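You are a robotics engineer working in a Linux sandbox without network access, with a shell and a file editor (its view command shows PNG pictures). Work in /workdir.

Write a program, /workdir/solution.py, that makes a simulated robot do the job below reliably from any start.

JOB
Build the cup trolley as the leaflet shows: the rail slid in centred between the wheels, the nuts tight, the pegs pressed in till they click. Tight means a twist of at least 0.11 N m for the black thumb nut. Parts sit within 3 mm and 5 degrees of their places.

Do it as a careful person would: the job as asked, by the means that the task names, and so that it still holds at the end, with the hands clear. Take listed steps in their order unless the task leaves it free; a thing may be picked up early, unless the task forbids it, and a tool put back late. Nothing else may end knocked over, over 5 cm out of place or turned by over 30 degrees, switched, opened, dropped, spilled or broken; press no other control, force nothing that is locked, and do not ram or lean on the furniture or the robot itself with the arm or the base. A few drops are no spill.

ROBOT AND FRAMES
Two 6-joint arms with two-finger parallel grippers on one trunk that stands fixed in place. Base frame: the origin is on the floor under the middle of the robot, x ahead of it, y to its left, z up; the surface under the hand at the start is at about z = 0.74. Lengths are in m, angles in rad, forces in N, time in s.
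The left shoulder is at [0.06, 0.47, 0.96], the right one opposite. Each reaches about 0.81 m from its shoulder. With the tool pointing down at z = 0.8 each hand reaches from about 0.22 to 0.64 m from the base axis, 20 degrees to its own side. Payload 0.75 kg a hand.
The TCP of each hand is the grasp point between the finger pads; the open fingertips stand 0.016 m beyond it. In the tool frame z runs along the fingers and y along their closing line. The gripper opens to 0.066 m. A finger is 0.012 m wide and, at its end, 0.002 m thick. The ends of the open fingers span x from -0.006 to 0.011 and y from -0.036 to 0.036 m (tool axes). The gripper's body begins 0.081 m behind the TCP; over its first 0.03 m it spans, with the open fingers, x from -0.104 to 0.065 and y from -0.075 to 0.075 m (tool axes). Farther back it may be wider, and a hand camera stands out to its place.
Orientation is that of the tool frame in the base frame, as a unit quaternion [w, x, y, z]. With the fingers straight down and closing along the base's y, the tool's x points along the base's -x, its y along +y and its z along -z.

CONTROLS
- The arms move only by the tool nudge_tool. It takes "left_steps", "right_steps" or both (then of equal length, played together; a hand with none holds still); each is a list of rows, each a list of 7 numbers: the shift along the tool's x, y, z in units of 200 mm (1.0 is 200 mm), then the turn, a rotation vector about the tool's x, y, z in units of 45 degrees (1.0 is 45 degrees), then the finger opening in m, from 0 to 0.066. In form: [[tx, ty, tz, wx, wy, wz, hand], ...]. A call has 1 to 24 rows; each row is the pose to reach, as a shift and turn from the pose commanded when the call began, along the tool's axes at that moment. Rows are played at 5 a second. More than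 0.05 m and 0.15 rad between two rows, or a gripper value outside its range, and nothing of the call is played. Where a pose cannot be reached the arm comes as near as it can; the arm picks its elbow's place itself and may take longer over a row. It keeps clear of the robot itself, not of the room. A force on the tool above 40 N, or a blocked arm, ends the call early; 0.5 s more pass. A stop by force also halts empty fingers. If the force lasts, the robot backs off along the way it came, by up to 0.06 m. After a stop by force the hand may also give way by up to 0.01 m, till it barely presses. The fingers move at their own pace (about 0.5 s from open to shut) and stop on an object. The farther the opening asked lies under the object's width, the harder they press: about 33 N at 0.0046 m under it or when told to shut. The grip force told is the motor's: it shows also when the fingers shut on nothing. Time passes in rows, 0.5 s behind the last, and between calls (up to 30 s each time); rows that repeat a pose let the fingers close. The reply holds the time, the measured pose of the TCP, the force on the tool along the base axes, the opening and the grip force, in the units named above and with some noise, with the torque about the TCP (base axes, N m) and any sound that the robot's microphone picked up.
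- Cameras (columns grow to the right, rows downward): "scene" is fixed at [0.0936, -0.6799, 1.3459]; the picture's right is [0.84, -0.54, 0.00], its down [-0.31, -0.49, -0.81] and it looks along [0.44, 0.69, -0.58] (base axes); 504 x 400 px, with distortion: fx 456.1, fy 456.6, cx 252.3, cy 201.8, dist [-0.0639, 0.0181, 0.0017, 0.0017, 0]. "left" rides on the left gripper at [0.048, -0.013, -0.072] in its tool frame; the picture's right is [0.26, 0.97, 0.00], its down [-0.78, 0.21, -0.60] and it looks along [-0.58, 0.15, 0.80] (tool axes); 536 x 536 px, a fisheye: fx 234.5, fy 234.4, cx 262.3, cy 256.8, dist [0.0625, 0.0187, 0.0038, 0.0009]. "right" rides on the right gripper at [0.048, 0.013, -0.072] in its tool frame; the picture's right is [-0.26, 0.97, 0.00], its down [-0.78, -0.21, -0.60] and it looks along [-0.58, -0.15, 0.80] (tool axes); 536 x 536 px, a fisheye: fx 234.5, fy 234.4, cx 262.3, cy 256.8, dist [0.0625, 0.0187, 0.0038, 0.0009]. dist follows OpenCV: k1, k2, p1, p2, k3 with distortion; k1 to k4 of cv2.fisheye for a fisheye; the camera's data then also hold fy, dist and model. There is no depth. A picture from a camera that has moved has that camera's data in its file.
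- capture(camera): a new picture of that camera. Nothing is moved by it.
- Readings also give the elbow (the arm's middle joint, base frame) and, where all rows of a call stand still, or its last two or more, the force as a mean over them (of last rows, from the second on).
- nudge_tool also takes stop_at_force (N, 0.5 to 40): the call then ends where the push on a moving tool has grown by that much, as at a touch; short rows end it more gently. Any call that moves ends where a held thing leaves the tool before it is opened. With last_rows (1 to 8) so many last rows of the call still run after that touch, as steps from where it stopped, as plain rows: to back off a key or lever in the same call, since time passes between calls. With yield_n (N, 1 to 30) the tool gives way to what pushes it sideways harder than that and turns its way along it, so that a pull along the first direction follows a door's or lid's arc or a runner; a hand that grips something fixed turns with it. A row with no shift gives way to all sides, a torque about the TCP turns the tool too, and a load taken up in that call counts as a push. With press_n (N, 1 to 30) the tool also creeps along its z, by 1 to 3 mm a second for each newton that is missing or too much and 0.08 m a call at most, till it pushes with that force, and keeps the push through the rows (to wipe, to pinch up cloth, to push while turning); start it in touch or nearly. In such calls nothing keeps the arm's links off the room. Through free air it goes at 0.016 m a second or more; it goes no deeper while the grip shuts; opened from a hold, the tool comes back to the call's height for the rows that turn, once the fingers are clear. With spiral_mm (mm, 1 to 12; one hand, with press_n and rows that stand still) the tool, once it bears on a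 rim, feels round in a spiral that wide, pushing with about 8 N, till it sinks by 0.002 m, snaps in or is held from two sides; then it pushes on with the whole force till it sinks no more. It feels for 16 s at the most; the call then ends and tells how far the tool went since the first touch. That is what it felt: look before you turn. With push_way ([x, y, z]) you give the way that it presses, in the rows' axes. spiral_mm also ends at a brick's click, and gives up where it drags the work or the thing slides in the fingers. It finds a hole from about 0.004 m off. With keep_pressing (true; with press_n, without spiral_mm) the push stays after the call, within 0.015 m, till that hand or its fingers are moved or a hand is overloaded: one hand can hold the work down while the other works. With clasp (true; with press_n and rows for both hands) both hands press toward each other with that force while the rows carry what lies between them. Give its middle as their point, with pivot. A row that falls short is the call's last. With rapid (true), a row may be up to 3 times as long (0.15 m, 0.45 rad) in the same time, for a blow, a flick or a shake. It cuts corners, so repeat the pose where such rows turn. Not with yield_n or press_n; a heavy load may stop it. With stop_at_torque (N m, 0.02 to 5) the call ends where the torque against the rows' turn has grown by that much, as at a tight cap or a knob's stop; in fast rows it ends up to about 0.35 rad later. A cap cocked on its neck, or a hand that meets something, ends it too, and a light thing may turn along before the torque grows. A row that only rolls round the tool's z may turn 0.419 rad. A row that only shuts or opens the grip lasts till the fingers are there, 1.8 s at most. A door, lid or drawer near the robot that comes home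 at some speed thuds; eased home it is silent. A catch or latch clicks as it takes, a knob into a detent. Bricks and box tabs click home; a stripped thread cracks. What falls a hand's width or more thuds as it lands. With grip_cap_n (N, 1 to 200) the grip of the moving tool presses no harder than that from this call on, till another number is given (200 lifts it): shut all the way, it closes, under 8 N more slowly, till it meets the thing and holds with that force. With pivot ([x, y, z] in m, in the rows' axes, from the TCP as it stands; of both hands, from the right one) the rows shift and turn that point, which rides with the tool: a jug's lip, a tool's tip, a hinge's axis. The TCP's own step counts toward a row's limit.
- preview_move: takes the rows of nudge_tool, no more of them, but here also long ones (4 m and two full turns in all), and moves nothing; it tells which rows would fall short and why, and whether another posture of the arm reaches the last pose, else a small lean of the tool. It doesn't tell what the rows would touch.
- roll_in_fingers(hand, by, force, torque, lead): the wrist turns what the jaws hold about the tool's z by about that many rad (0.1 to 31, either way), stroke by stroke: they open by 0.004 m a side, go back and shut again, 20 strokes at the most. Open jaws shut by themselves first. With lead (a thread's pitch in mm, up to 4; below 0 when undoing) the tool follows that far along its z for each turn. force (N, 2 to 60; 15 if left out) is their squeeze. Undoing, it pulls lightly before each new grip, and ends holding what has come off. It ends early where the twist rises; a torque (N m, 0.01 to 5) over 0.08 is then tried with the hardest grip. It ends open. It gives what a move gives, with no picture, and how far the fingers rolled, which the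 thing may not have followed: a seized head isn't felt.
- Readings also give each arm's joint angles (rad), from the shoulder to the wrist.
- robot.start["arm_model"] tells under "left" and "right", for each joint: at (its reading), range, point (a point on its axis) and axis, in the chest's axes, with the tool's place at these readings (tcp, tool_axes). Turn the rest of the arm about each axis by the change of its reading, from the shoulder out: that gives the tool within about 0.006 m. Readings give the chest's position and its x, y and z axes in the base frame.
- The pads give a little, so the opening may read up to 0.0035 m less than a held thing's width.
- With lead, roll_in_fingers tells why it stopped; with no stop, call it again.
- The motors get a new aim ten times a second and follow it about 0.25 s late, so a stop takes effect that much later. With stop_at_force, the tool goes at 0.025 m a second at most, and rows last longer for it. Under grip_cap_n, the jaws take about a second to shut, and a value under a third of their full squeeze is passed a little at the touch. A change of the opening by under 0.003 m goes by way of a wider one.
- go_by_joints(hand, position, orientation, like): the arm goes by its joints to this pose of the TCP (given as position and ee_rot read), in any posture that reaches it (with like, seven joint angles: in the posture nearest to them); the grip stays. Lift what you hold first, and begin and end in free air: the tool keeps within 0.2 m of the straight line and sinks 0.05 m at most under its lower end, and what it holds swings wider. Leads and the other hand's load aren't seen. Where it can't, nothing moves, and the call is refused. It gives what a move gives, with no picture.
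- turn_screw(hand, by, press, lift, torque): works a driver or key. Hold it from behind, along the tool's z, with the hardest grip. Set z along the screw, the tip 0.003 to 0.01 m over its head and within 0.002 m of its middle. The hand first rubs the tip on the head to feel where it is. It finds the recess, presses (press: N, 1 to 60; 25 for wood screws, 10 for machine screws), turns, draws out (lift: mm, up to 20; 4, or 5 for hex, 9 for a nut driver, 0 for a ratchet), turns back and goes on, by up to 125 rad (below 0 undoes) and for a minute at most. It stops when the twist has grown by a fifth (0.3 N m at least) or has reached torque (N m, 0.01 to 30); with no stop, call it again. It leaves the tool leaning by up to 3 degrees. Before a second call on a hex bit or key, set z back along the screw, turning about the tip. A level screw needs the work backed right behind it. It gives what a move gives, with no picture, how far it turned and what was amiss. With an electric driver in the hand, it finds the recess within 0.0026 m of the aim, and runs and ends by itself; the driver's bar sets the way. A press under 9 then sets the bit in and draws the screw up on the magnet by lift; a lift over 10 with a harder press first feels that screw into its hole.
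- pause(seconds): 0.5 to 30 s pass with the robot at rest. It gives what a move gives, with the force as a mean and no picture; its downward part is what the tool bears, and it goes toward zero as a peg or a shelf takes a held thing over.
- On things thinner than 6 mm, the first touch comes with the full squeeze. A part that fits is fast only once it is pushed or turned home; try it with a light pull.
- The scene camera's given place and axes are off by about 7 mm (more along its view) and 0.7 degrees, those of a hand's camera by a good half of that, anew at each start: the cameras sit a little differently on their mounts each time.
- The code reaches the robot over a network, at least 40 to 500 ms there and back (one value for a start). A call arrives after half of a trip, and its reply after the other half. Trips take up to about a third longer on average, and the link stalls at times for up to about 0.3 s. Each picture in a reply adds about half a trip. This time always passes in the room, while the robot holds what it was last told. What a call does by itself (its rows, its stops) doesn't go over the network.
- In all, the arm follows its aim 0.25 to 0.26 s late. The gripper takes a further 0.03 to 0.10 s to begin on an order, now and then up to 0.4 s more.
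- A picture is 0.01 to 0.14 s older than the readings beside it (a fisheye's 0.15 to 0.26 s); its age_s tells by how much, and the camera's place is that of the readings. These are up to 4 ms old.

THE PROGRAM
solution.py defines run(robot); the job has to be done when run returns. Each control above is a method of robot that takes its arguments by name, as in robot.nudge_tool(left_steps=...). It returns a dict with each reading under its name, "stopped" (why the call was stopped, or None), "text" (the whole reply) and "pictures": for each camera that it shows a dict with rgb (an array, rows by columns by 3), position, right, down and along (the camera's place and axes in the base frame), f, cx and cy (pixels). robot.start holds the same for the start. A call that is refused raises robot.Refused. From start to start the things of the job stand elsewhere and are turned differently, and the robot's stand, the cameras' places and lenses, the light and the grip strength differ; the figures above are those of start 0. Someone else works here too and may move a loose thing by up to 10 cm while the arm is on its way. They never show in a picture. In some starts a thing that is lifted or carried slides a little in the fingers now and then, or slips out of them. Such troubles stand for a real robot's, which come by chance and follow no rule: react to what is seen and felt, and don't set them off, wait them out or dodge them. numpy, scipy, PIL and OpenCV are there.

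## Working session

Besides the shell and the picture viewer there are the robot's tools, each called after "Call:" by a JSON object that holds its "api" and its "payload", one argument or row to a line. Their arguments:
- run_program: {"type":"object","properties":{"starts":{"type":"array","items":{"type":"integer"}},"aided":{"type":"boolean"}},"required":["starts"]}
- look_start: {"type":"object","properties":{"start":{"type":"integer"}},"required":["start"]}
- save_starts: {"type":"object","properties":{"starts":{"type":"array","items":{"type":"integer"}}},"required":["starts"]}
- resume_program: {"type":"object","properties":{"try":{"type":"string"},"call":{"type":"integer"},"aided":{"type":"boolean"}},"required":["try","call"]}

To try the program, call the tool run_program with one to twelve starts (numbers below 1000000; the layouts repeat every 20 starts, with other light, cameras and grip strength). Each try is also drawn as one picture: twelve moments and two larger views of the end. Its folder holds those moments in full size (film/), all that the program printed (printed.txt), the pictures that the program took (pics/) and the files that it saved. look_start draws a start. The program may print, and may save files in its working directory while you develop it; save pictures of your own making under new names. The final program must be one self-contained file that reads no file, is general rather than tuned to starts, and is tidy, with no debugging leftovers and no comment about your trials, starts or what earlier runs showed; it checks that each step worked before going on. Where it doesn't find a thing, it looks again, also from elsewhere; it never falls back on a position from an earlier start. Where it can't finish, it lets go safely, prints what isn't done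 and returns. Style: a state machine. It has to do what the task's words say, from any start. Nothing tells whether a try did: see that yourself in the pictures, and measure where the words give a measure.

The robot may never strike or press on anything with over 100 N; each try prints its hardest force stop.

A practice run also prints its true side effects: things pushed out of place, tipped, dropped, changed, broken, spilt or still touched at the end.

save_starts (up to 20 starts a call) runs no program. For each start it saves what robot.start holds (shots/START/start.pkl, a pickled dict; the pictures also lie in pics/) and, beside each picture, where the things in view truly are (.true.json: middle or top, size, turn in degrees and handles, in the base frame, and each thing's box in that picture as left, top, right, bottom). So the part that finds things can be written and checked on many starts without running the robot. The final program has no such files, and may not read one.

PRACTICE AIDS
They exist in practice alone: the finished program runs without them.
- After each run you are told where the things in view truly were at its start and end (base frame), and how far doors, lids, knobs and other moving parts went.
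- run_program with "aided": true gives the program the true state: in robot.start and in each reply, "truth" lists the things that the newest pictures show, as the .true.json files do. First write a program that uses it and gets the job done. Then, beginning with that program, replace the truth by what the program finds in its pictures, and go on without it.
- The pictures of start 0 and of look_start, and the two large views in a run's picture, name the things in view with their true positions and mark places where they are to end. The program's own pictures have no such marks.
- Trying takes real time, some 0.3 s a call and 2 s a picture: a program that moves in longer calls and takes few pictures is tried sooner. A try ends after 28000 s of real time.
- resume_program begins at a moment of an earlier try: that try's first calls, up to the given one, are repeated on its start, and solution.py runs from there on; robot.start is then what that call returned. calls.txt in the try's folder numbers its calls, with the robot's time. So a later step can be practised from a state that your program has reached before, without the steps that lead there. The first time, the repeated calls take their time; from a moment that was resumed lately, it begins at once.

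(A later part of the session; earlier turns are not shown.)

```bash
cd /workdir; cat src/geo.py src/kit.py
```

```text
import gc
from collections import namedtuple
from contextlib import suppress
from functools import partial

import cv2
import numpy as np
from scipy.linalg import block_diag
from scipy.spatial import cKDTree
from scipy.spatial.transform import Rotation

MM = 1e-3
DEG = np.pi / 180
UP = np.array([0.0, 0.0, 1.0])
TABLE = 0.74


# ---------------------------------------------------------------- geometry

def spin(v):
    return cv2.Rodrigues(np.asarray(v, float))[0]


def turn_of(R):
    return Rotation.from_matrix(R).as_rotvec()


def rot_z(a):
    c, s = np.cos(a), np.sin(a)
    return np.array([[c, -s, 0], [s, c, 0], [0, 0, 1]])


def rot_y(a):
    c, s = np.cos(a), np.sin(a)
    return np.array([[c, 0, s], [0, 1, 0], [-s, 0, c]])


def frame(p=(0, 0, 0), R=None):
    T = np.eye(4)
    T[:3, 3] = p
    if R is not None:
        T[:3, :3] = R
    return T


def moved(x):
    """The motion by a shift and a rotation vector."""
    return frame(x[:3], spin(x[3:]))


def nudged(T, x):
    """A pose shifted, and turned about its own origin, in its parent's axes."""
    return frame(T[:3, 3] + x[:3], spin(x[3:]) @ T[:3, :3])


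def gap(A, B):
    """The shift and turn that take pose A to pose B, in their parent's axes."""
    return np.r_[B[:3, 3] - A[:3, 3], turn_of(B[:3, :3] @ A[:3, :3].T)]


def raised(T, dz):
    return frame(T[:3, 3] + dz * UP, T[:3, :3])


def on_table(x, y, yaw=0.0):
    return frame((x, y, TABLE), rot_z(yaw))


def yaw_of(T):
    return np.arctan2(T[1, 0], T[0, 0])


def inv(T):
    return frame(-T[:3, :3].T @ T[:3, 3], T[:3, :3].T)


def apply(T, P):
    return np.asarray(P) @ T[:3, :3].T + T[:3, 3]


def norm(v):
    return np.linalg.norm(v, axis=-1)


def unit(v):
    return v / np.maximum(norm(v), 1e-12)[..., None]


def wrapped(a, period=2 * np.pi):
    return (a + period / 2) % period - period / 2


def ramp(x, a, b):
    return np.clip((x - a) / (b - a), 0, 1)


def segment(p, q, n):
    """Points along a straight edge, and its direction at each."""
    s = (np.arange(n)[:, None] + 0.5) / max(n, 1)
    return p + s * (q - p), np.tile(unit(q - p), (n, 1))


def between(p, d, low, high):
    """Where lines p + t d enter and leave a range."""
    d = np.where(np.abs(d) < 1e-9, 1e-9, d)
    a, b = (low - p) / d, (high - p) / d
    return np.minimum(a, b), np.maximum(a, b)


# ---------------------------------------------------------------- solids

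SKIN = 0.2 * MM


class Round:
    """A turned solid: (radius, height) pairs from the bottom up, and circles drawn on it, in mm."""

    def __init__(self, profile, rims=()):
        self.profile = np.array(profile, float).reshape(-1, 2) * MM
        self.rims = np.array(rims, float).reshape(-1, 2) * MM

    @staticmethod
    def ring(r, z, step):
        a = np.linspace(0, 2 * np.pi, max(12, int(2 * np.pi * r / step)), endpoint=False)
        out = np.c_[np.cos(a), np.sin(a), 0 * a]
        return r * out + z * UP, np.c_[-out[:, 1], out[:, 0], 0 * a], out

    def edges(self, eye, step):
        found = [self.ring(r, z, step)[:2] for r, z in self.rims]
        if not len(self.profile):
            return found
        chain = np.r_[[[0, self.profile[0, 1]]], self.profile, [[0, self.profile[-1, 1]]]]
        way = unit(np.diff(chain, axis=0))
        for k, (r, z) in enumerate(self.profile):
            P, T, out = self.ring(r, z, step)
            front = [np.sum((w[1] * out - w[0] * UP) * (eye - P), 1) > 0 for w in way[k:k + 2]]
            found.append((P[front[0] != front[1]], T[front[0] != front[1]]))
        for (r0, z0), (r1, z1) in zip(self.profile, self.profile[1:]):
            c = (r0 + (r1 - r0) * (eye[2] - z0) / max(z1 - z0, 1e-9)) / max(norm(eye[:2]), 1e-9)
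            n = int(np.hypot(r1 - r0, z1 - z0) / step)
            if abs(c) < 1 and n:
                for a in np.arctan2(eye[1], eye[0]) + np.array([1, -1]) * np.arccos(c):
                    out = np.array([np.cos(a), np.sin(a), 0])
                    found.append(segment(r0 * out + z0 * UP, r1 * out + z1 * UP, n))
        return found

    def hides(self, P, D, skin):
        hit = np.zeros(len(P), bool)
        nearest = -np.sum(P[:, :2] * D[:, :2], 1) / np.maximum(np.sum(D[:, :2] ** 2, 1), 1e-12)
        for (r0, z0), (r1, z1) in zip(self.profile, self.profile[1:]):
            if z1 - z0 < 2 * SKIN:
                continue
            t0, t1 = between(P[:, 2], D[:, 2], z0 + SKIN, z1 - SKIN)
            t0, t1 = np.maximum(t0, 0), np.minimum(t1, 1)
            for t in (t0, t1, np.clip(nearest, t0, np.maximum(t0, t1))):
                r = r0 + (r1 - r0) * ramp(P[:, 2] + t * D[:, 2], z0, z1)
                hit |= (t0 < t1) & (norm(P[:, :2] + t[:, None] * D[:, :2]) < r - skin)
        return hit

    def distance(self, P):
        """How far points lie beside or above the solid."""
        near = np.full(P.shape[:-1], np.inf)
        for (r0, z0), (r1, z1) in zip(self.profile, self.profile[1:]):
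            near = np.minimum(near, np.maximum(norm(P[..., :2]) - max(r0, r1), P[..., 2] - z1))
        return near


class Slab:
    """A plate with rounded corners, in mm."""

    def __init__(self, length, width, corner, bottom, top):
        self.half = np.array([length, width]) * MM / 2
        self.corner, self.z = corner * MM, (bottom * MM, top * MM)

    def edges(self, eye, step):
        inner = self.half - self.corner
        P, out = [], []
        for k, (sx, sy) in enumerate(((1, 1), (-1, 1), (-1, -1), (1, -1))):
            n = int(self.corner * np.pi / 2 / step)
            a = (k + (np.arange(n) + 0.5) / max(n, 1)) * np.pi / 2
            arc = np.c_[np.cos(a), np.sin(a)]
            side = np.array([-np.sin(k * np.pi / 2), np.cos(k * np.pi / 2)])
            p, q = inner * (sx, sy), inner * ((-sx, sy) if k % 2 == 0 else (sx, -sy))
            line = segment(p, q, int(norm(q - p) / step))[0]
            P += [p + self.corner * arc, line + self.corner * side]
            out += [arc, np.tile(side, (len(line), 1))]
        P, out = np.vstack(P), np.vstack(out)
        front = np.sum(out * (eye[:2] - P), 1) > 0
        T = np.c_[-out[:, 1], out[:, 0], 0 * front]
        found = []
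        for z, face in ((self.z[0], eye[2] < self.z[0]), (self.z[1], eye[2] > self.z[1])):
            keep = front != face
            found.append((np.c_[P[keep], np.full(keep.sum(), z)], T[keep]))
        return found

    def hides(self, P, D, skin):
        hit = np.zeros(len(P), bool)
        for cut in ((self.corner * 0.6, 0), (0, self.corner * 0.6)):
            high = np.r_[self.half - cut - skin, self.z[1] - SKIN]
            low = np.r_[cut - self.half + skin, self.z[0] + SKIN]
            t0, t1 = between(P, D, low, high)
            hit |= np.maximum(t0.max(1), 0) < np.minimum(t1.min(1), 1)
        return hit

    def distance(self, P):
        """How far points lie beside or above the solid."""
        beside = np.abs(P[..., :2]) - self.half
        return np.maximum(norm(np.maximum(beside, 0)) + np.minimum(beside.max(-1), 0), P[..., 2] - self.z[1])


class Shape:
    """Solids, each at its own place."""

    def __init__(self, *solids):
        self.solids = [s if isinstance(s, tuple) else (s, np.eye(4)) for s in solids]

    def joined(self, other, place):
        return Shape(*self.solids, *[(s, place @ T) for s, T in other.solids])

    def hides(self, P, eye, skin=SKIN):
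        hit = np.zeros(len(P), bool)
        for solid, T in self.solids:
            hit |= solid.hides(apply(inv(T), P), (eye - P) @ T[:3, :3], skin)
        return hit

    def distance(self, P):
        return np.min([solid.distance(apply(inv(T), P)) for solid, T in self.solids], 0)

    def contour(self, eye, step):
        """The edges that an eye sees, as points and tangents."""
        found = [(apply(T, P), D @ T[:3, :3].T) for solid, T in self.solids
                 for P, D in solid.edges(apply(inv(T), eye), step)]
        P, D = (np.vstack([edge[k] for edge in found]) for k in (0, 1))
        keep = ~self.hides(P, eye)
        return P[keep], D[keep]
from geo import *


# ---------------------------------------------------------------- the kit, in mm

STUDS = MM * np.array([(56, 26, 0), (56, -26, 0), (-56, 26, 0), (-56, -26, 0)])
PEG_HOLES = MM * np.array([(0, 41, 0), (35.5, -20.5, 0), (-35.5, -20.5, 0)])
PEG_ROW = MM * np.array([-32, 0, 32])
AXLE = Round([(4.94, 11.2), (4.94, 36.3), (4.24, 37)])
THREAD = Round([(2.93, 37), (2.93, 54.9), (2.08, 55.75)])
SHAPES = {
    "plate": Shape(Slab(150.05, 84.04, 8.56, 4.25, 11.2), *[(solid, frame(p)) for p in STUDS for solid in (AXLE, THREAD)]),
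    "spacer": Shape(Round([(8.45, 0), (8.45, 8.3)], [(5.3, 8.3), (8.45, 8.3)])),
    "wheel": Shape(Round([(13.3, 1.35), (18, 6.3), (18, 9.7), (13.3, 14.65)]),
                   Round([(10.8, 14.65), (10.8, 15.75)], [(5.43, 15.75)])),
    "rail": Shape(Slab(219.9, 18.95, 0, 0, 20.15)),
    "deck": Shape(Slab(150.5, 102, 9.4, 2, 10.8), Round([(19.8, 10.8), (19.8, 22.7), (18.8, 23.7)]),
                  *[(Round([], [(3.5, 10.8)]), frame(p)) for p in STUDS],
                  *[(Round([], [(3.3, 10.8)]), frame(p)) for p in PEG_HOLES]),
    "nut": Shape(Round([(8.87, 2.3), (9.87, 3.3), (9.87, 12.4), (8.87, 13.4)], [(3.2, 13.4)])),
    "pad": Shape(Round([(27.8, 0), (27.8, 16.65)])),
    "holder": Shape(Slab(98.6, 38.9, 4.2, 0, 14.4)),
    "peg": Shape(Round([(5.78, 14.2), (5.78, 60.2), (4.2, 62.2)], [(4.2, 62.2)])),
    "spacer top": Shape(Round([], [(5.3, 8.3), (8.45, 8.3)]))}
COUNT = {"plate": 1, "spacer": 4, "wheel": 4, "rail": 1, "deck": 1, "nut": 4, "pad": 1, "holder": 1, "peg": 3}
SEAT = {"spacer": 12, "wheel": 21, "rail": 19, "deck": 38, "nut": 50, "pad": 50, "peg": 36}
RINGS = ("spacer", "wheel", "nut", "pad")
ROUND = RINGS + ("peg",)
```

```bash
cd /workdir; cat src/world.py; cat tools/rl.py; cat /tmp/r6.py; cat tools/ro.py
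```

```text
from kin import *


# ---------------------------------------------------------------- what is known of the table

SLIP = np.array([0.7 * MM] * 3 + [0.15 * DEG] * 3)
LOOSE = np.array([0.03, 0.03, 0.3])


class Part:
    """A thing of the kit, or several that are joined."""

    def __init__(self, kind, pose):
        self.kind, self.pose, self.shape = kind, pose, SHAPES[kind]
        self.joined = []
        self.radius = 0.125 if kind in ("plate", "deck", "rail") else 0.06 if kind in ("holder", "peg") else 0.03

    @property
    def xy(self):
        return self.pose[:2, 3]

    def join(self, kind, place):
        self.joined.append((kind, place))
        self.shape = self.shape.joined(SHAPES[kind], place)

    def take_off(self, kind):
        """Takes the last joined part of a kind off again; gives its place."""
        joined, self.joined, self.shape = self.joined, [], SHAPES[self.kind]
        last = joined.pop(max(k for k, (other, _) in enumerate(joined) if other == kind))
        for other in joined:
            self.join(*other)
        return last[1]

    def has(self, kind):
        """The places of the joined parts of a kind."""
        return [place for other, place in self.joined if other == kind]

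    def turn_round(self):
        """Names the other end of a long part its front."""
        half, joined = frame(R=rot_z(np.pi)), self.joined
        self.pose, self.joined, self.shape = self.pose @ half, [], SHAPES[self.kind]
        for kind, place in joined:
            self.join(kind, half @ place)

    def state(self):
        return np.r_[self.xy, yaw_of(self.pose)]

    def distance(self, P):
        return self.shape.distance(apply(inv(self.pose), P))

    def covers(self, mark, view):
        """Whether a mark of a view lies on this part."""
        eye, spot = apply(inv(self.pose), [view.pose[:3, 3], mark.pose()[:3, 3] + mark.P[0, 2] * UP])
        return self.shape.hides((eye + (spot - eye) * eye[2] / (eye[2] - spot[2]))[None], eye, -3 * MM)[0]


class Outline:
    """The edge points of a part that a view shows."""

    def __init__(self, view, part, others=(), spacing=2.5):
        self.view, self.part = view, part
        eye = view.pose[:3, 3]
        step = spacing * norm(part.pose[:3, 3] - eye) / view.focal[0]
        P, T = part.shape.contour(apply(inv(part.pose), eye), step)
        W = apply(part.pose, P)
        keep = view.shows(view.pixels(W))
        for other in others:
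            if other is not part and keep.any() and self.may_hide(other, W[keep], eye):
                back = inv(other.pose)
                keep[keep] = ~other.shape.hides(apply(back, W[keep]), apply(back, eye), -0.5 * MM)
        self.P, self.T = P[keep], T[keep]

    @staticmethod
    def may_hide(other, W, eye):
        return norm(np.cross(unit(W - eye), other.pose[:3, 3] - eye)).min() < other.radius + 0.01

    def project(self):
        return self.view.project(inv(self.view.pose) @ self.part.pose, self.P, self.T)

    def measure(self, reach):
        """World points, their normals in the picture, the edges' offsets from them, and weights."""
        px, normal = self.project()
        offset, strength = self.view.edge_offsets(px, normal, reach)
        w = 4 * ramp(strength, 1.5, 9) / (1 + (3 * offset / reach) ** 2) ** 2 * min(1, np.sqrt(30 / len(px)))
        return apply(self.part.pose, self.P), normal, offset, w

    def search(self, shift, turn):
        """The part's pose, within a level shift and turn, that puts most points on edges; before it, its score."""
        view, pose, best = self.view, self.part.pose, (-1, None)
        side = np.linspace(-shift, shift, 21)
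        shifts = np.stack(np.meshgrid(side, side, [0]), -1).reshape(-1, 1, 3)
        every = slice(None, None, 1 + len(self.P) // 120)
        for a in np.linspace(-turn, turn, 1 + 2 * int(turn / DEG)):
            seen = inv(view.pose) @ pose @ frame(R=rot_z(a))
            normal = view.project(seen, self.P[every], self.T[every])[1]
            px = view.lens(apply(seen, self.P[every]) + shifts @ view.pose[:3, :3])
            score = np.mean(np.sqrt(np.minimum(view.contrast(px, normal), 10)) * view.shows(px), 1)
            if score.max() > best[0]:
                best = (score.max(), nudged(pose, np.r_[shifts[score.argmax(), 0], 0, 0, a]))
        return best

    def support(self):
        """The share of the points that lie on an edge."""
        return float(np.mean(self.view.on_edges(*self.project()))) if len(self.P) >= 8 else 0.0


def fit_alone(views, part, others, pivot, spread, reaches):
    """Fits one part's whole pose to views; spread tells, in a frame on the part, how far it may have moved."""
    axes = block_diag(pivot[:3, :3], pivot[:3, :3])
    known = axes @ np.diag(np.asarray(spread, float) ** -2) @ axes.T
    start, fixed = pivot, inv(pivot) @ part.pose
    for reach in reaches:
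        H, b = known, -known @ gap(start, pivot)
        for outline in [Outline(view, part, others) for view in views]:
            if len(outline.P) >= 8:
                W, normal, offset, w = outline.measure(reach)
                g = outline.view.pull(W, normal)
                J = np.c_[g, np.cross(W - pivot[:3, 3], g)]
                H, b = H + J.T @ (w[:, None] * J), b + J.T @ (w * offset)
        pivot = nudged(pivot, np.linalg.solve(H, b))
        part.pose = pivot @ fixed
    return np.mean([Outline(view, part, others).support() for view in views])


class Mark:
    """Where a view's colours showed a part."""

    def __init__(self, view, kind, score, pose):
        self.view, self.kind, self.score, self.part = view, kind, score, None
        size, height, turns = LOOKS[kind]
        self.P = MM * np.array([(x * size[0] / 3, 0, height) for x in ((-1, 1) if turns else (0,))])
        self.rays = unit(apply(inv(view.pose) @ pose, self.P))

    def pose(self):
        """The part's place by the view's present pose."""
        eye, D = self.view.pose[:3, 3], self.rays @ self.view.pose[:3, :3].T
        W = eye + D * ((TABLE + self.P[0, 2] - eye[2]) / D[:, 2:])
        return on_table(*W.mean(0)[:2], np.arctan2(*(W[-1] - W[0])[1::-1]))

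    def measure(self, reach):
        W, px = apply(self.part.pose, self.P), self.view.lens(self.rays)
        miss = min((px[::way] - self.view.pixels(W) for way in (1, -1)), key=np.linalg.norm)
        w = (0.1 if len(W) > 1 else 1.0) / (1 + (norm(miss) / reach) ** 2)
        return np.repeat(W, 2, 0), np.tile(np.eye(2), (len(W), 1)), miss.ravel(), np.repeat(w, 2)


class World:
    """The parts on the table and both arms' errors, estimated together from the pictures."""

    def __init__(self):
        self.arms = {hand: Calibration(hand) for hand in SIDE}
        self.parts = []
        self.cov = block_diag(*[arm.prior() for arm in self.arms.values()])
        self.mean, self.fitted = self.state(), None

    def state(self):
        return np.concatenate([arm.errors for arm in self.arms.values()] + [part.state() for part in self.parts])

    def slot(self, part):
        return 16 + 3 * self.parts.index(part) + np.arange(3)

    def of_kind(self, kind):
        return [part for part in self.parts if part.kind == kind]

    def add(self, part, spread=LOOSE):
        """Puts a part on the map at its present pose, or anew if it is there already."""
        if part in self.parts:
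            self.remove(part)
        self.parts.append(part)
        self.mean, self.cov = np.r_[self.mean, part.state()], block_diag(self.cov, np.diag(np.square(spread)))
        return part

    def remove(self, part):
        keep = np.delete(np.arange(len(self.mean)), self.slot(part))
        self.mean, self.cov = self.mean[keep], self.cov[np.ix_(keep, keep)]
        self.parts.remove(part)

    def locate(self, view):
        arm = self.arms[view.hand]
        view.tool = arm.tool(view.q, view.slip)
        view.pose = view.tool @ arm.mount

    def solve(self, views, clues, reaches):
        """Fits arms, parts and the views' own small errors to marks or outlines."""
        n, known = len(self.mean), np.linalg.inv(self.cov)
        prior = block_diag(known, *[np.diag(SLIP ** -2)] * len(views))
        joints = [jacobian(v.hand, v.q) @ self.arms[v.hand].effects(v.q) for v in views]
        for reach in reaches:
            drift = self.state() - self.mean
            drift[18::3] = wrapped(drift[18::3])
            H, b = prior.copy(), -prior @ np.concatenate([drift] + [view.slip for view in views])
            for clue in clues:
                view, part, k = clue.view, clue.part, views.index(clue.view)
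                W, normal, offset, w = clue.measure(reach)
                g = view.pull(W, normal)
                by_tool = -np.c_[g, np.cross(W - view.tool[:3, 3], g)]
                J = np.c_[by_tool @ joints[k], g[:, :2], np.cross(W - part.pose[:3, 3], g)[:, 2], by_tool]
                at = np.r_[8 * list(SIDE).index(view.hand) + np.arange(8), self.slot(part), n + 6 * k + np.arange(6)]
                H[np.ix_(at, at)] += J.T @ (w[:, None] * J)
                b[at] += J.T @ (w * offset)
            x = np.linalg.solve(H, b)
            for arm, step in zip(self.arms.values(), x[:16].reshape(2, 8)):
                arm.errors = arm.errors + step
            for part, step in zip(self.parts, x[16:n].reshape(-1, 3)):
                part.pose = nudged(part.pose, np.r_[step[:2], 0, 0, 0, step[2]])
            for view, step in zip(views, x[n:].reshape(-1, 6)):
                view.slip = view.slip + step
                self.locate(view)
            self.fitted = H

    def commit(self):
        """Takes the last fit as what is known from now on."""
        n = len(self.mean)
        wander = np.r_[np.full(16, 0.01 * DEG), np.tile([0.05 * MM, 0.05 * MM, 0.03 * DEG], len(self.parts))]
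        self.mean, self.cov = self.state(), np.linalg.inv(self.fitted)[:n, :n] + np.diag(wander ** 2)

    def outlines(self, view, held=()):
        """The outlines of all parts that a view shows well enough."""
        eye = view.pose[:3, 3]
        near = [part for part in self.parts if norm(part.pose[:3, 3] - eye) < 0.45]
        found = [Outline(view, part, self.parts + list(held)) for part in near]
        return [outline for outline in found if len(outline.P) >= 8]
"""collects the looks at the rail's end"""
from dbg import *
import glob,re
def looks(d):
    out=[]
    with open(d+'/looks.pkl','rb') as f:
        while True:
            try: out.append(pickle.load(f))
            except EOFError: return {l['n']:l for l in out}
def mkparts(l):
    P=[]
    for k,T,J in l['parts']:
        p=Part(k,T); [p.join(*j) for j in J]; P.append(p)
    return P
def mkview(pic,l):
    v=View(pic); v.hand=l['hand']; v.tool=l['tool']; v.pose=l['tool']@l['mount']; v.mask_hand(l['mount'],l['opening']); return v
if __name__=='__main__':
  S=[]
  for d in sorted(glob.glob(f'/workdir/runs/03[134]_*')):
    L=open(d+'/log.txt').read()
    est=[(int(a),float(b)) for a,b in re.findall(r' L(\d+) r plate[^\n]*\n   rail 0\.\d+ (-?[\d.]+)',L)]
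    if not est: continue
    C=calls(d.split('/')[-1]); K=looks(d)
    for n,e in est:
        r=C[n][2]; A=r.get('truth') or []; T={NAME.get(t['name']):t for t in A}; p=T['plate']; R=rot_z(p['yaw']%180*DEG); o=np.array(p['centre']); cs=[np.zeros(3)]
        for t in A:
            if NAME.get(t['name']) in('wheel','spacer'):
                l=(np.array(t['centre'])-o)@R; s=STUDS[norm(STUDS[:,:2]-l[:2]).argmin()]; cs.append(l-s)
        S.append((d[-12:],n,e,((np.array(T['rail']['centre'])-o)@R-np.mean(cs,0))[0]*1e3,r['pictures']['right'],K[n]))
  pickle.dump(S,open('/tmp/rails.pkl','wb')); print(len(S))
from rl import *
S=pickle.load(open('/tmp/rails.pkl','rb')); ims=[]
print([(s[0][-3:],s[1],s[2],round(s[3],1)) for s in S if abs(s[2]-s[3])>1.1])
for d,n,e,t,pic,l in S:
    if (d[-3:] in ('124','107') and abs(e)<10) or (d[-3:]=='110' and abs(e-t)>2) or (d[-3:]=='123' and n>500):
        P=mkparts(l); plate=[p for p in P if p.kind=='plate'][0]; v=mkview(pic,l); seat=plate.take_off('rail'); rail=Part('rail',plate.pose@frame((e*MM,0,seat[2,3])))
        im=crop(v,(262,150),150,2.1,[Outline(v,plate,[rail]).project()[0],Outline(v,rail,[plate]).project()[0]],gamma=0.75); cv2.putText(im,f'{d} {n} {e} {t:.1f}',(5,20),0,0.6,(0,255,255),2); ims.append(im)
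grid(ims,3,'/workdir/v/a.png')
"""true offsets of the rail along the plate (mean of parts on it), between rail estimates"""
from dbg import *
import glob,re
for d in sorted(glob.glob(f'/workdir/runs/{sys.argv[1]}_*')):
    L=open(d+'/log.txt').read()
    est=[(int(a),float(b)) for a,b in re.findall(r' L(\d+) r plate[^\n]*\n   rail 0\.\d+ (-?[\d.]+)',L)]
    if not est: continue
    marks={s:int(m[0]) for s in ('deck','nuts','pad','pegs') for m in [re.findall(r'== (\d+) %s'%s,L)] if m}
    C=calls(d.split('/')[-1]); out=[]
    for n,(name,k,r) in enumerate(C):
        if name!='capture': continue
        A=r.get('truth') or []; T={NAME.get(t['name']):t for t in A}
        if 'plate' in T and 'rail' in T and n>=est[0][0]:
            p=T['plate']; yaw=p['yaw']%180; R=rot_z(yaw*DEG); o=np.array(p['centre'])
            cs=[np.zeros(3)]
            for t in A:
                if NAME.get(t['name']) in('wheel','spacer'):
                    l=(np.array(t['centre'])-o)@R; s=STUDS[norm(STUDS[:,:2]-l[:2]).argmin()]; cs.append(l-s)
            out.append((n,((np.array(T['rail']['centre'])-o)@R-np.mean(cs,0))[0]*1e3))
    out=np.array(out); cuts=sorted([e[0] for e in est[1:]]+list(marks.values())+[9999])
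    s=''
    for a,b in zip(cuts,cuts[1:]):
        if a==b: continue
        m=(out[:,0]>=a)&(out[:,0]<b); e=[x for n,x in est if n==a]; st=[k for k,v in marks.items() if v==a]
        if m.any(): s+=f" | {st[0] if st else ''}{' EST %.1f true %.1f'%(e[0],out[m,1][0]) if e else ''} [{out[m,1].mean():.1f}>{out[m,1][-1]:.1f}]"
    print(d[-8:],s)
```

```bash
cd /workdir; cat src/hands.py; cat tools/dbg.py
```

```text
from plan import *


# ---------------------------------------------------------------- looking, picking and putting

LOOKOUTS = [  # x, y to the hand's own side, z, and the tool's tilt and turn in degrees
    (0.28, 0.33, 0.97, 0, -45), (0.37, 0.33, 0.97, 0, 20), (0.52, 0.29, 0.97, 5, 0), (0.50, 0.10, 0.97, 15, 35), (0.36, 0.07, 0.96, 5, 0)]
ASIDES = [(0, 0, 0, 0, 0), (-0.03, 0.06, 0.02, 0, -35), (0.01, -0.02, -0.04, 5, 18)]
PLAY = {  # how far a part may have moved in the fingers, in mm and degrees along the tool's axes: as a rule, and after a slip
    "rail": ((0.05, 0.4, 0.05, 0.02, 1.5, 0.7), (4, 0.5, 4, 0.02, 10, 3)),
    "deck": ((2, 0.5, 1, 1, 2, 2), (4, 0.5, 4, 2, 10, 6)),
    "peg": ((0.15, 0.4, 0.05, 0.3, 3, 0.1), (2, 0.5, 3, 0.3, 10, 0.1)),
    "ring": ((1.5, 0.2, 1, 0.1, 0.1, 0.1), (3, 0.2, 3, 0.1, 0.1, 0.1))}


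def lookout(hand, x, y, z, tilt=0, turn=0):
    p = (x, y * SIDE[hand], z)
    return pointing(p, bearing(hand, p) + turn * DEG * SIDE[hand], tilt * DEG)


class Hands:
    """What the robot can do with the parts on its table."""

    def __init__(self, robot):
        self.world = World()
        self.body = Body(robot, self.world)
        self.arms, self.ground = self.body.arms, None
        self.lost, self.misses = None, []

    def things(self):
        return self.world.parts + ([self.ground] if self.ground else [])

    # -- moving about

    def travel(self, arm, T, opening=None):
        """Takes the hand over everything on the table to a pose."""
        if not arm.reaches(T):
            raise Trouble("the hand doesn't reach so far")
        points, margin, step = hand_points(max(arm.width, opening or 0)), 0.02, 0.035
        if arm.held:
            points = np.vstack([points, apply(arm.grasp, underside(arm.held))])
            margin, step = (0.022, 0.03) if arm.held.kind in ROUND else (0.035, 0.02)
        way = way_over(arm.tool, T, arm.hand, points, self.things(), margin, step) if self.ground else line(arm.tool, T, 0.04)
        if opening is not None:
            arm.opening = opening
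        if not self.body.follow(arm, way):
            raise Trouble("the arm was stopped on its way")

    def park(self, arm):
        T = lookout(arm.hand, 0.28, 0.42, 0.98)
        if norm(gap(arm.tool, T)[:3]) > 0.05:
            self.travel(arm, T)

    def use(self, hand):
        """Gives an arm the table to itself."""
        for arm in self.arms.values():
            if arm.hand != hand:
                self.park(arm)
        return self.arms[hand]

    # -- looking

    def look_round(self, aside):
        """Pictures of the whole table from both hands, with the marks of parts in them."""
        views = []
        gc.collect()
        for hand, order in (("right", 1), ("left", -1)):
            arm, seen = self.use(hand), []
            self.body.retrack(arm)
            for place in LOOKOUTS[::order]:
                self.travel(arm, lookout(hand, *np.add(place, aside)), OPEN)
                seen.append(self.body.snap(arm))
            if not self.ground:
                arm.calibration.mount = fit_mount(seen, nominal_mount(hand))
            views += seen[::-order]
        for view in views:
            view.mask_hand(self.world.arms[view.hand].mount, OPEN)
            self.world.locate(view)
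            view.colours, plan = colours(view), Plan(view)
            view.marks = [Mark(view, kind, *found) for kind in LOOKS for found in plan.find(kind, LIKELY)]
        return views

    def look_closely(self, xy, *loose):
        """Pictures of one place from three sides."""
        arm, views = self.use(min(SIDE, key=lambda hand: norm(xy - shoulder(hand)[:2]))), []
        self.body.retrack(arm)
        for aside in ((-0.02, -0.06, 0), (-0.02, 0.06, 0), (-0.09, 0, 0)):
            p = at_height(xy, 0.15) + rot_z(bearing(arm.hand, xy)) @ aside
            poses = [pointing(p, bearing(arm.hand, p), tilt) for tilt in TILTS]
            self.travel(arm, poses[stance_cost(arm.hand, poses, hand_points(OPEN), self.things()).argmin()], OPEN)
            views.append(self.look(arm, *loose))
        return views

    def look(self, arm, *loose):
        """Takes a picture and fits the map to it; loose parts may have shifted a little."""
        world, view = self.world, self.body.snap(arm)
        held = [arm.held] if arm.held else []
        for part in held:
            part.pose = view.tool @ arm.grasp
        for part in loose:
            world.add(part, (3 * MM, 3 * MM, 3 * DEG))
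        for peg in [part for part in held + list(loose) if part.kind == "peg"]:
            view.unmask(apply(peg.pose, (0, 0, 61 * MM)), 6 * MM)
        world.solve([view], world.outlines(view, held), (9, 7, 5, 4, 3))
        for outline in world.outlines(view, held):
            if outline.part in loose and outline.support() < 0.6:
                self.find_again(outline, held)
        outlines = [outline for outline in world.outlines(view, held) if outline.support() > 0.35]
        world.solve([view], outlines, (3, 2, 2))
        world.commit()
        arm.calibration.slip = view.slip
        view.support = {outline.part: outline.support() for outline in outlines}
        if arm.held:
            self.see_held(arm, view)
        return view

    def find_again(self, outline, held):
        """Looks for a part a little farther off, and takes that place if it fits clearly better."""
        world, view, part = self.world, outline.view, outline.part
        before, support = part.pose, outline.support()
        part.pose = outline.search(12 * MM, 14 * DEG * (part.radius > 0.1))[1]
        spread = (3 * MM, 3 * MM, MM, 1e-4, 1e-4, 3 * DEG)
        if fit_alone([view], part, world.parts + held, part.pose, spread, (5, 4, 3, 2)) < support + 0.08:
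            part.pose = before
        else:
            part.pose = raised(part.pose, before[2, 3] - part.pose[2, 3])
            world.add(part, (3 * MM, 3 * MM, 3 * DEG))
            world.solve([view], world.outlines(view, held), (5, 4, 3))

    def see_held(self, arm, view):
        """Finds how the part lies in the fingers: much as before, unless a slip fits the picture clearly better."""
        part, fits = arm.held, []
        pinch = view.tool @ frame((3.5 * MM, 0, (16 - GRIPS[part.kind][3]) * MM))
        steady, slipped = np.array(PLAY.get(part.kind, PLAY["ring"])) * np.repeat((MM, DEG), 3)
        near = [(x, z) for z in (0, -2, 2) for x in (0, -1.5, 1.5, -3, 3)] if part.kind in RINGS else [(0, 0)]
        tries = [(x, z, steady, (5, 4, 3, 3, 2, 2), 0.02 * np.hypot(x, z)) for x, z in near]
        tries += [(x, z, slipped, (12, 9, 7, 5, 4, 3, 2, 2), 0.18) for z in (0, 5) for x in (0, -4, 4)]
        across = -apply(arm.grasp, GRIPS[part.kind][2] * MM * UP)[1] * (part.kind in ROUND)
        for x, z, spread, reaches, doubt in tries:
            aside = np.r_[view.tool[:3, :3] @ (x * MM, across, z * MM), 0, 0, 0]
            part.pose = nudged(view.tool @ arm.grasp, aside)
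            support = fit_alone([view], part, [], nudged(pinch, aside), spread, reaches)
            fits.append((support - doubt, support, part.pose))
            if support > 0.8:
                break
        _, view.held, part.pose = max(fits, key=lambda fit: fit[0])
        if view.held < 0.3 or not self.holds(arm, part.kind):
            raise Trouble(f"the {part.kind} isn't properly in the fingers")
        arm.grasp = inv(view.tool) @ part.pose

    # -- picking and putting

    @staticmethod
    def holds(arm, kind):
        return abs(arm.width - (GRIPS[kind][0] - 1) * MM) < 4 * MM

    def take_hold(self, part, move):
        """Closes the fingers on a part; gives the arm."""
        if move.hand is None:
            raise Trouble(f"no way to move the {part.kind}")
        arm, body = self.use(move.hand), self.body
        body.retrack(arm)
        self.travel(arm, raised(part.pose @ move.grasp, 0.04), opening_for(move.grip))
        view = self.look(arm, part)
        if view.support.get(part, 0) < 0.45 and len(Outline(view, part, self.world.parts).P) > 15:
            self.misses.append(Part(part.kind, part.pose))
            raise Trouble(f"the {part.kind} isn't where it was")
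        T = part.pose @ move.grasp
        body.follow(arm, line(arm.tool, raised(T, 0.025)) + line(raised(T, 0.025), T, 0.007))
        body.reach(arm, T, 1.3 * MM, 1.2 * MM, 4)
        print("   at", gap(T, arm.tool)[:3] / MM)  # dev
        body.grip(arm, 0, 2)
        if part.kind not in RINGS:
            self.look(arm, part)
        self.world.remove(part)
        arm.held, arm.grip, arm.grasp = part, move.grip, inv(arm.tool) @ part.pose
        if not self.holds(arm, move.grip):
            raise Trouble(f"the fingers missed the {part.kind}")
        return arm

    def pick(self, part, move):
        arm = self.take_hold(part, move)
        if part.kind == "deck":
            self.draw_near(arm)
        self.body.lift(arm, 0.03 if part.kind in ROUND else 0.045, 0.008)
        return arm

    def draw_near(self, arm):
        """Slides a heavy part over the table, by the clearest way, to where the arm can lift it."""
        xy, P = arm.held.xy, apply(arm.held.pose, underside(arm.held))
        excess = norm(xy - shoulder(arm.hand)[:2]) - 0.585
        if excess > 0.01:
            ways = [-excess / np.cos(a) * rot_z(bearing(arm.hand, xy) + a)[:, 0] for a in np.arange(-45, 46, 15) * DEG]
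            way = max(ways, key=lambda d: min(clearances(np.array([P + d / 2, P + d]), self.things()).min(), 0.01) - 0.1 * norm(d))
            self.body.go(arm, nudged(arm.tool, np.r_[way + 2 * MM * UP, 0, 0, 0]), 0.008, free=False)

    def let_go(self, arm):
        """Opens the fingers and takes them straight up; the part counts as lost till it is seen in its place."""
        self.lost, arm.held = arm.held, None
        self.lost.pose = arm.tool @ arm.grasp
        self.body.grip(arm, opening_for(arm.grip), 2)
        self.body.lift(arm, 0.04)
        return self.lost

    def put(self, arm, place):
        """Sets the held part down on the table."""
        self.travel(arm, raised(place, 0.04) @ inv(arm.grasp))
        self.body.go(arm, raised(place, -0.5 * MM) @ inv(arm.grasp), 0.006, free=False)
        self.leave(arm)

    def leave(self, arm):
        """Lets go of a part that stands on the table, and looks where it is."""
        part = self.let_go(arm)
        part.pose = on_table(*part.xy, yaw_of(part.pose))
        if self.look(arm, self.world.add(part)).support.get(part, 0) < 0.45:
            raise Trouble(f"the {part.kind} isn't where it was put")
        self.lost = None

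    def slide(self, plate, move, way):
        """Pulls the plate over the table, as it is too heavy to lift at arm's length."""
        arm = self.take_hold(plate, move)
        self.body.follow(arm, [T @ inv(arm.grasp) for T in line(plate.pose, way[0], 0.012) + way[1:]], free=False)
        self.leave(arm)

    def shift(self, part, move):
        self.put(self.pick(part, move), move.goal)
import sys; sys.path.insert(0,'/workdir/tools')
from dev import *
from du import crop, grid, NAME
from job import *
import copy
np.set_printoptions(linewidth=200,suppress=True,precision=1)
def overlay(H,view,name,extra=(),c=(262,215),half=150,sc=3):
    held=[a.held for a in H.arms.values() if a.held and a.hand==view.hand]
    O=H.world.outlines(view,held); pts=[np.vstack([o.project()[0] for o in O]) if O else [],np.vstack([Outline(view,p).project()[0] for p in held+list(extra)]) if held or extra else []]
    cv2.imwrite(f'o_{name}.png',crop(view,c,half,sc,pts,gamma=0.75))
def tr(robot,kinds=None,near=None,r=0.13):
    out=[]
    for t in robot.truth or []:
        k=NAME.get(t['name'],t['name'])
        if (kinds is None or k in kinds) and (near is None or norm(np.array(t['centre'][:2])-near[:2])<r): out.append(f"{k}{np.round((np.array(t['centre'])-[0,0,TABLE])*1e3).astype(int).tolist()}y{t['yaw']:.0f}t{t['tilt']}".replace(' ',''))
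    return ' '.join(out)
def save(H,tag=''):
    r=H.body.robot; H.body.robot=None; rep=H.body.reply; H.body.reply=None
    pickle.dump(H,open(f'state{r.n+r.base}.pkl','wb')); H.body.robot=r; H.body.reply=rep; print('==',r.n+r.base,tag,'t',round(r.last['clock']))
def load(robot,run,n):
    H=pickle.load(open(f'/workdir/runs/{run}/state{n}.pkl','rb')); H.body.robot=robot
    if robot: robot.base=n
    H.troubles=[]; H.history=[]; H.steps=0; H.loose_nut=getattr(H,'loose_nut',None); H.body.clicked=False; H.misses=getattr(H,"misses",[]); H.unclicked=0
    for p in H.world.parts+[a.held for a in H.arms.values() if a.held]:
        J=getattr(p,'joined',[]); p.joined=[]; p.shape=SHAPES[p.kind]
        for j in J: p.join(*j)
    return H
_look=Hands.look
def look(self,arm,*loose,**kw):
    r=self.body.robot; g0=arm.grasp; p0=[p.pose for p in loose]; snap=self.body.snap; got=[]
    self.body.snap=lambda a:(got.append(snap(a)),got[-1])[1]
    try: v=_look(self,arm,*loose,**kw)
    finally:
        del self.body.snap; v=got[-1]; n=r.n+r.base
        with open('looks.pkl','ab') as f: pickle.dump(dict(n=r.n,hand=v.hand,tool=v.tool,mount=arm.calibration.mount,opening=v.opening,parts=[(p.kind,p.pose,list(p.joined)) for p in self.world.parts],held=(arm.held.kind,arm.held.pose) if arm.held else None),f)
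        sup=getattr(v,'support',{}); s=f' L{n} {arm.hand[0]}'
        for p,q in zip(loose,p0): d=gap(q,p.pose); s+=f' {p.kind} {sup.get(p,0):.2f} {np.r_[d[:2]/MM,d[5]/DEG]}'
        if arm.held: d=gap(g0,arm.grasp); s+=f' held {getattr(v,"held",0):.2f} {np.r_[d[:3]/MM,d[3:]/DEG]} w{arm.width*1e3:.1f}'
        print(s+(' T '+tr(r,['rail','deck','plate']) if arm.held and arm.held.kind in ('rail','deck') else '')); overlay(self,v,f'{n}')
    return v
Hands.look=look
_th=Hands.take_hold
def take_hold(self,part,move):
    if move.hand: T=part.pose@move.grasp; print(f' take {part.kind} {part.xy*1e3} {move.hand} cost {move.cost:.1f} tilt {np.arccos(min(1,-T[2,2]))/DEG:.0f} head {wrapped(yaw_of(T)+np.pi-bearing(move.hand,part.xy))/DEG:.0f}')
    return _th(self,part,move)
Hands.take_hold=take_hold
def play(H,until='done',steps=99,limit=4):
    r=H.body.robot
    out=sys.stdout; sys.stdout=open('log.txt','a',buffering=1); t0=time.process_time(); w0=time.time()
    try:
        for _ in range(steps):
            if H.state==until or len(H.history)>limit: break
            H.step(); save(H,H.state)
            if H.plate and r.truth: print('  T',tr(r,None,H.plate.xy,0.075))
    except Exception: traceback.print_exc(file=sys.stdout); print(traceback.format_exc()[-300:],file=out)
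    sys.stdout=out; print(H.state,H.history,'cpu',round(time.process_time()-t0),'wall',round(time.time()-w0))

RES={}
def start(robot,table):
    """resumed runs find their saved state by the clock"""
    t=robot.start['clock']
    if t<1: return Job(robot)
    best=None
    for run,n in table:
        for l in open(f'/workdir/runs/{run}/calls.txt'):
            if l.split()[0]==str(n) and (best is None or abs(float(l.split()[1])-t)<best[0]): best=(abs(float(l.split()[1])-t),run,n)
    print('resume',best); return load(robot,*best[1:])
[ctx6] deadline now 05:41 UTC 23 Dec
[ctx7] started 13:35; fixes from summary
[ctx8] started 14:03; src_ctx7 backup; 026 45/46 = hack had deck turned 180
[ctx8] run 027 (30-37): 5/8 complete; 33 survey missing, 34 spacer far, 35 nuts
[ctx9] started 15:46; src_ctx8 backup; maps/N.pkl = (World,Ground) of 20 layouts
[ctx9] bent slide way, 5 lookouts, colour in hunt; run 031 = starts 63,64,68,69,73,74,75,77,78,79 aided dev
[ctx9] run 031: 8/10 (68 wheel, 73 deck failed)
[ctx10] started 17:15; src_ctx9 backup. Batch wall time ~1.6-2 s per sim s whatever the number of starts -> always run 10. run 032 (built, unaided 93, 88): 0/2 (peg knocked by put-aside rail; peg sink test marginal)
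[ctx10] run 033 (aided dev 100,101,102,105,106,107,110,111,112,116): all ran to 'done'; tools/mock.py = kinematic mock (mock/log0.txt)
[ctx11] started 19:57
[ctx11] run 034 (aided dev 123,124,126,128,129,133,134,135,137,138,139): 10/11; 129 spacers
```

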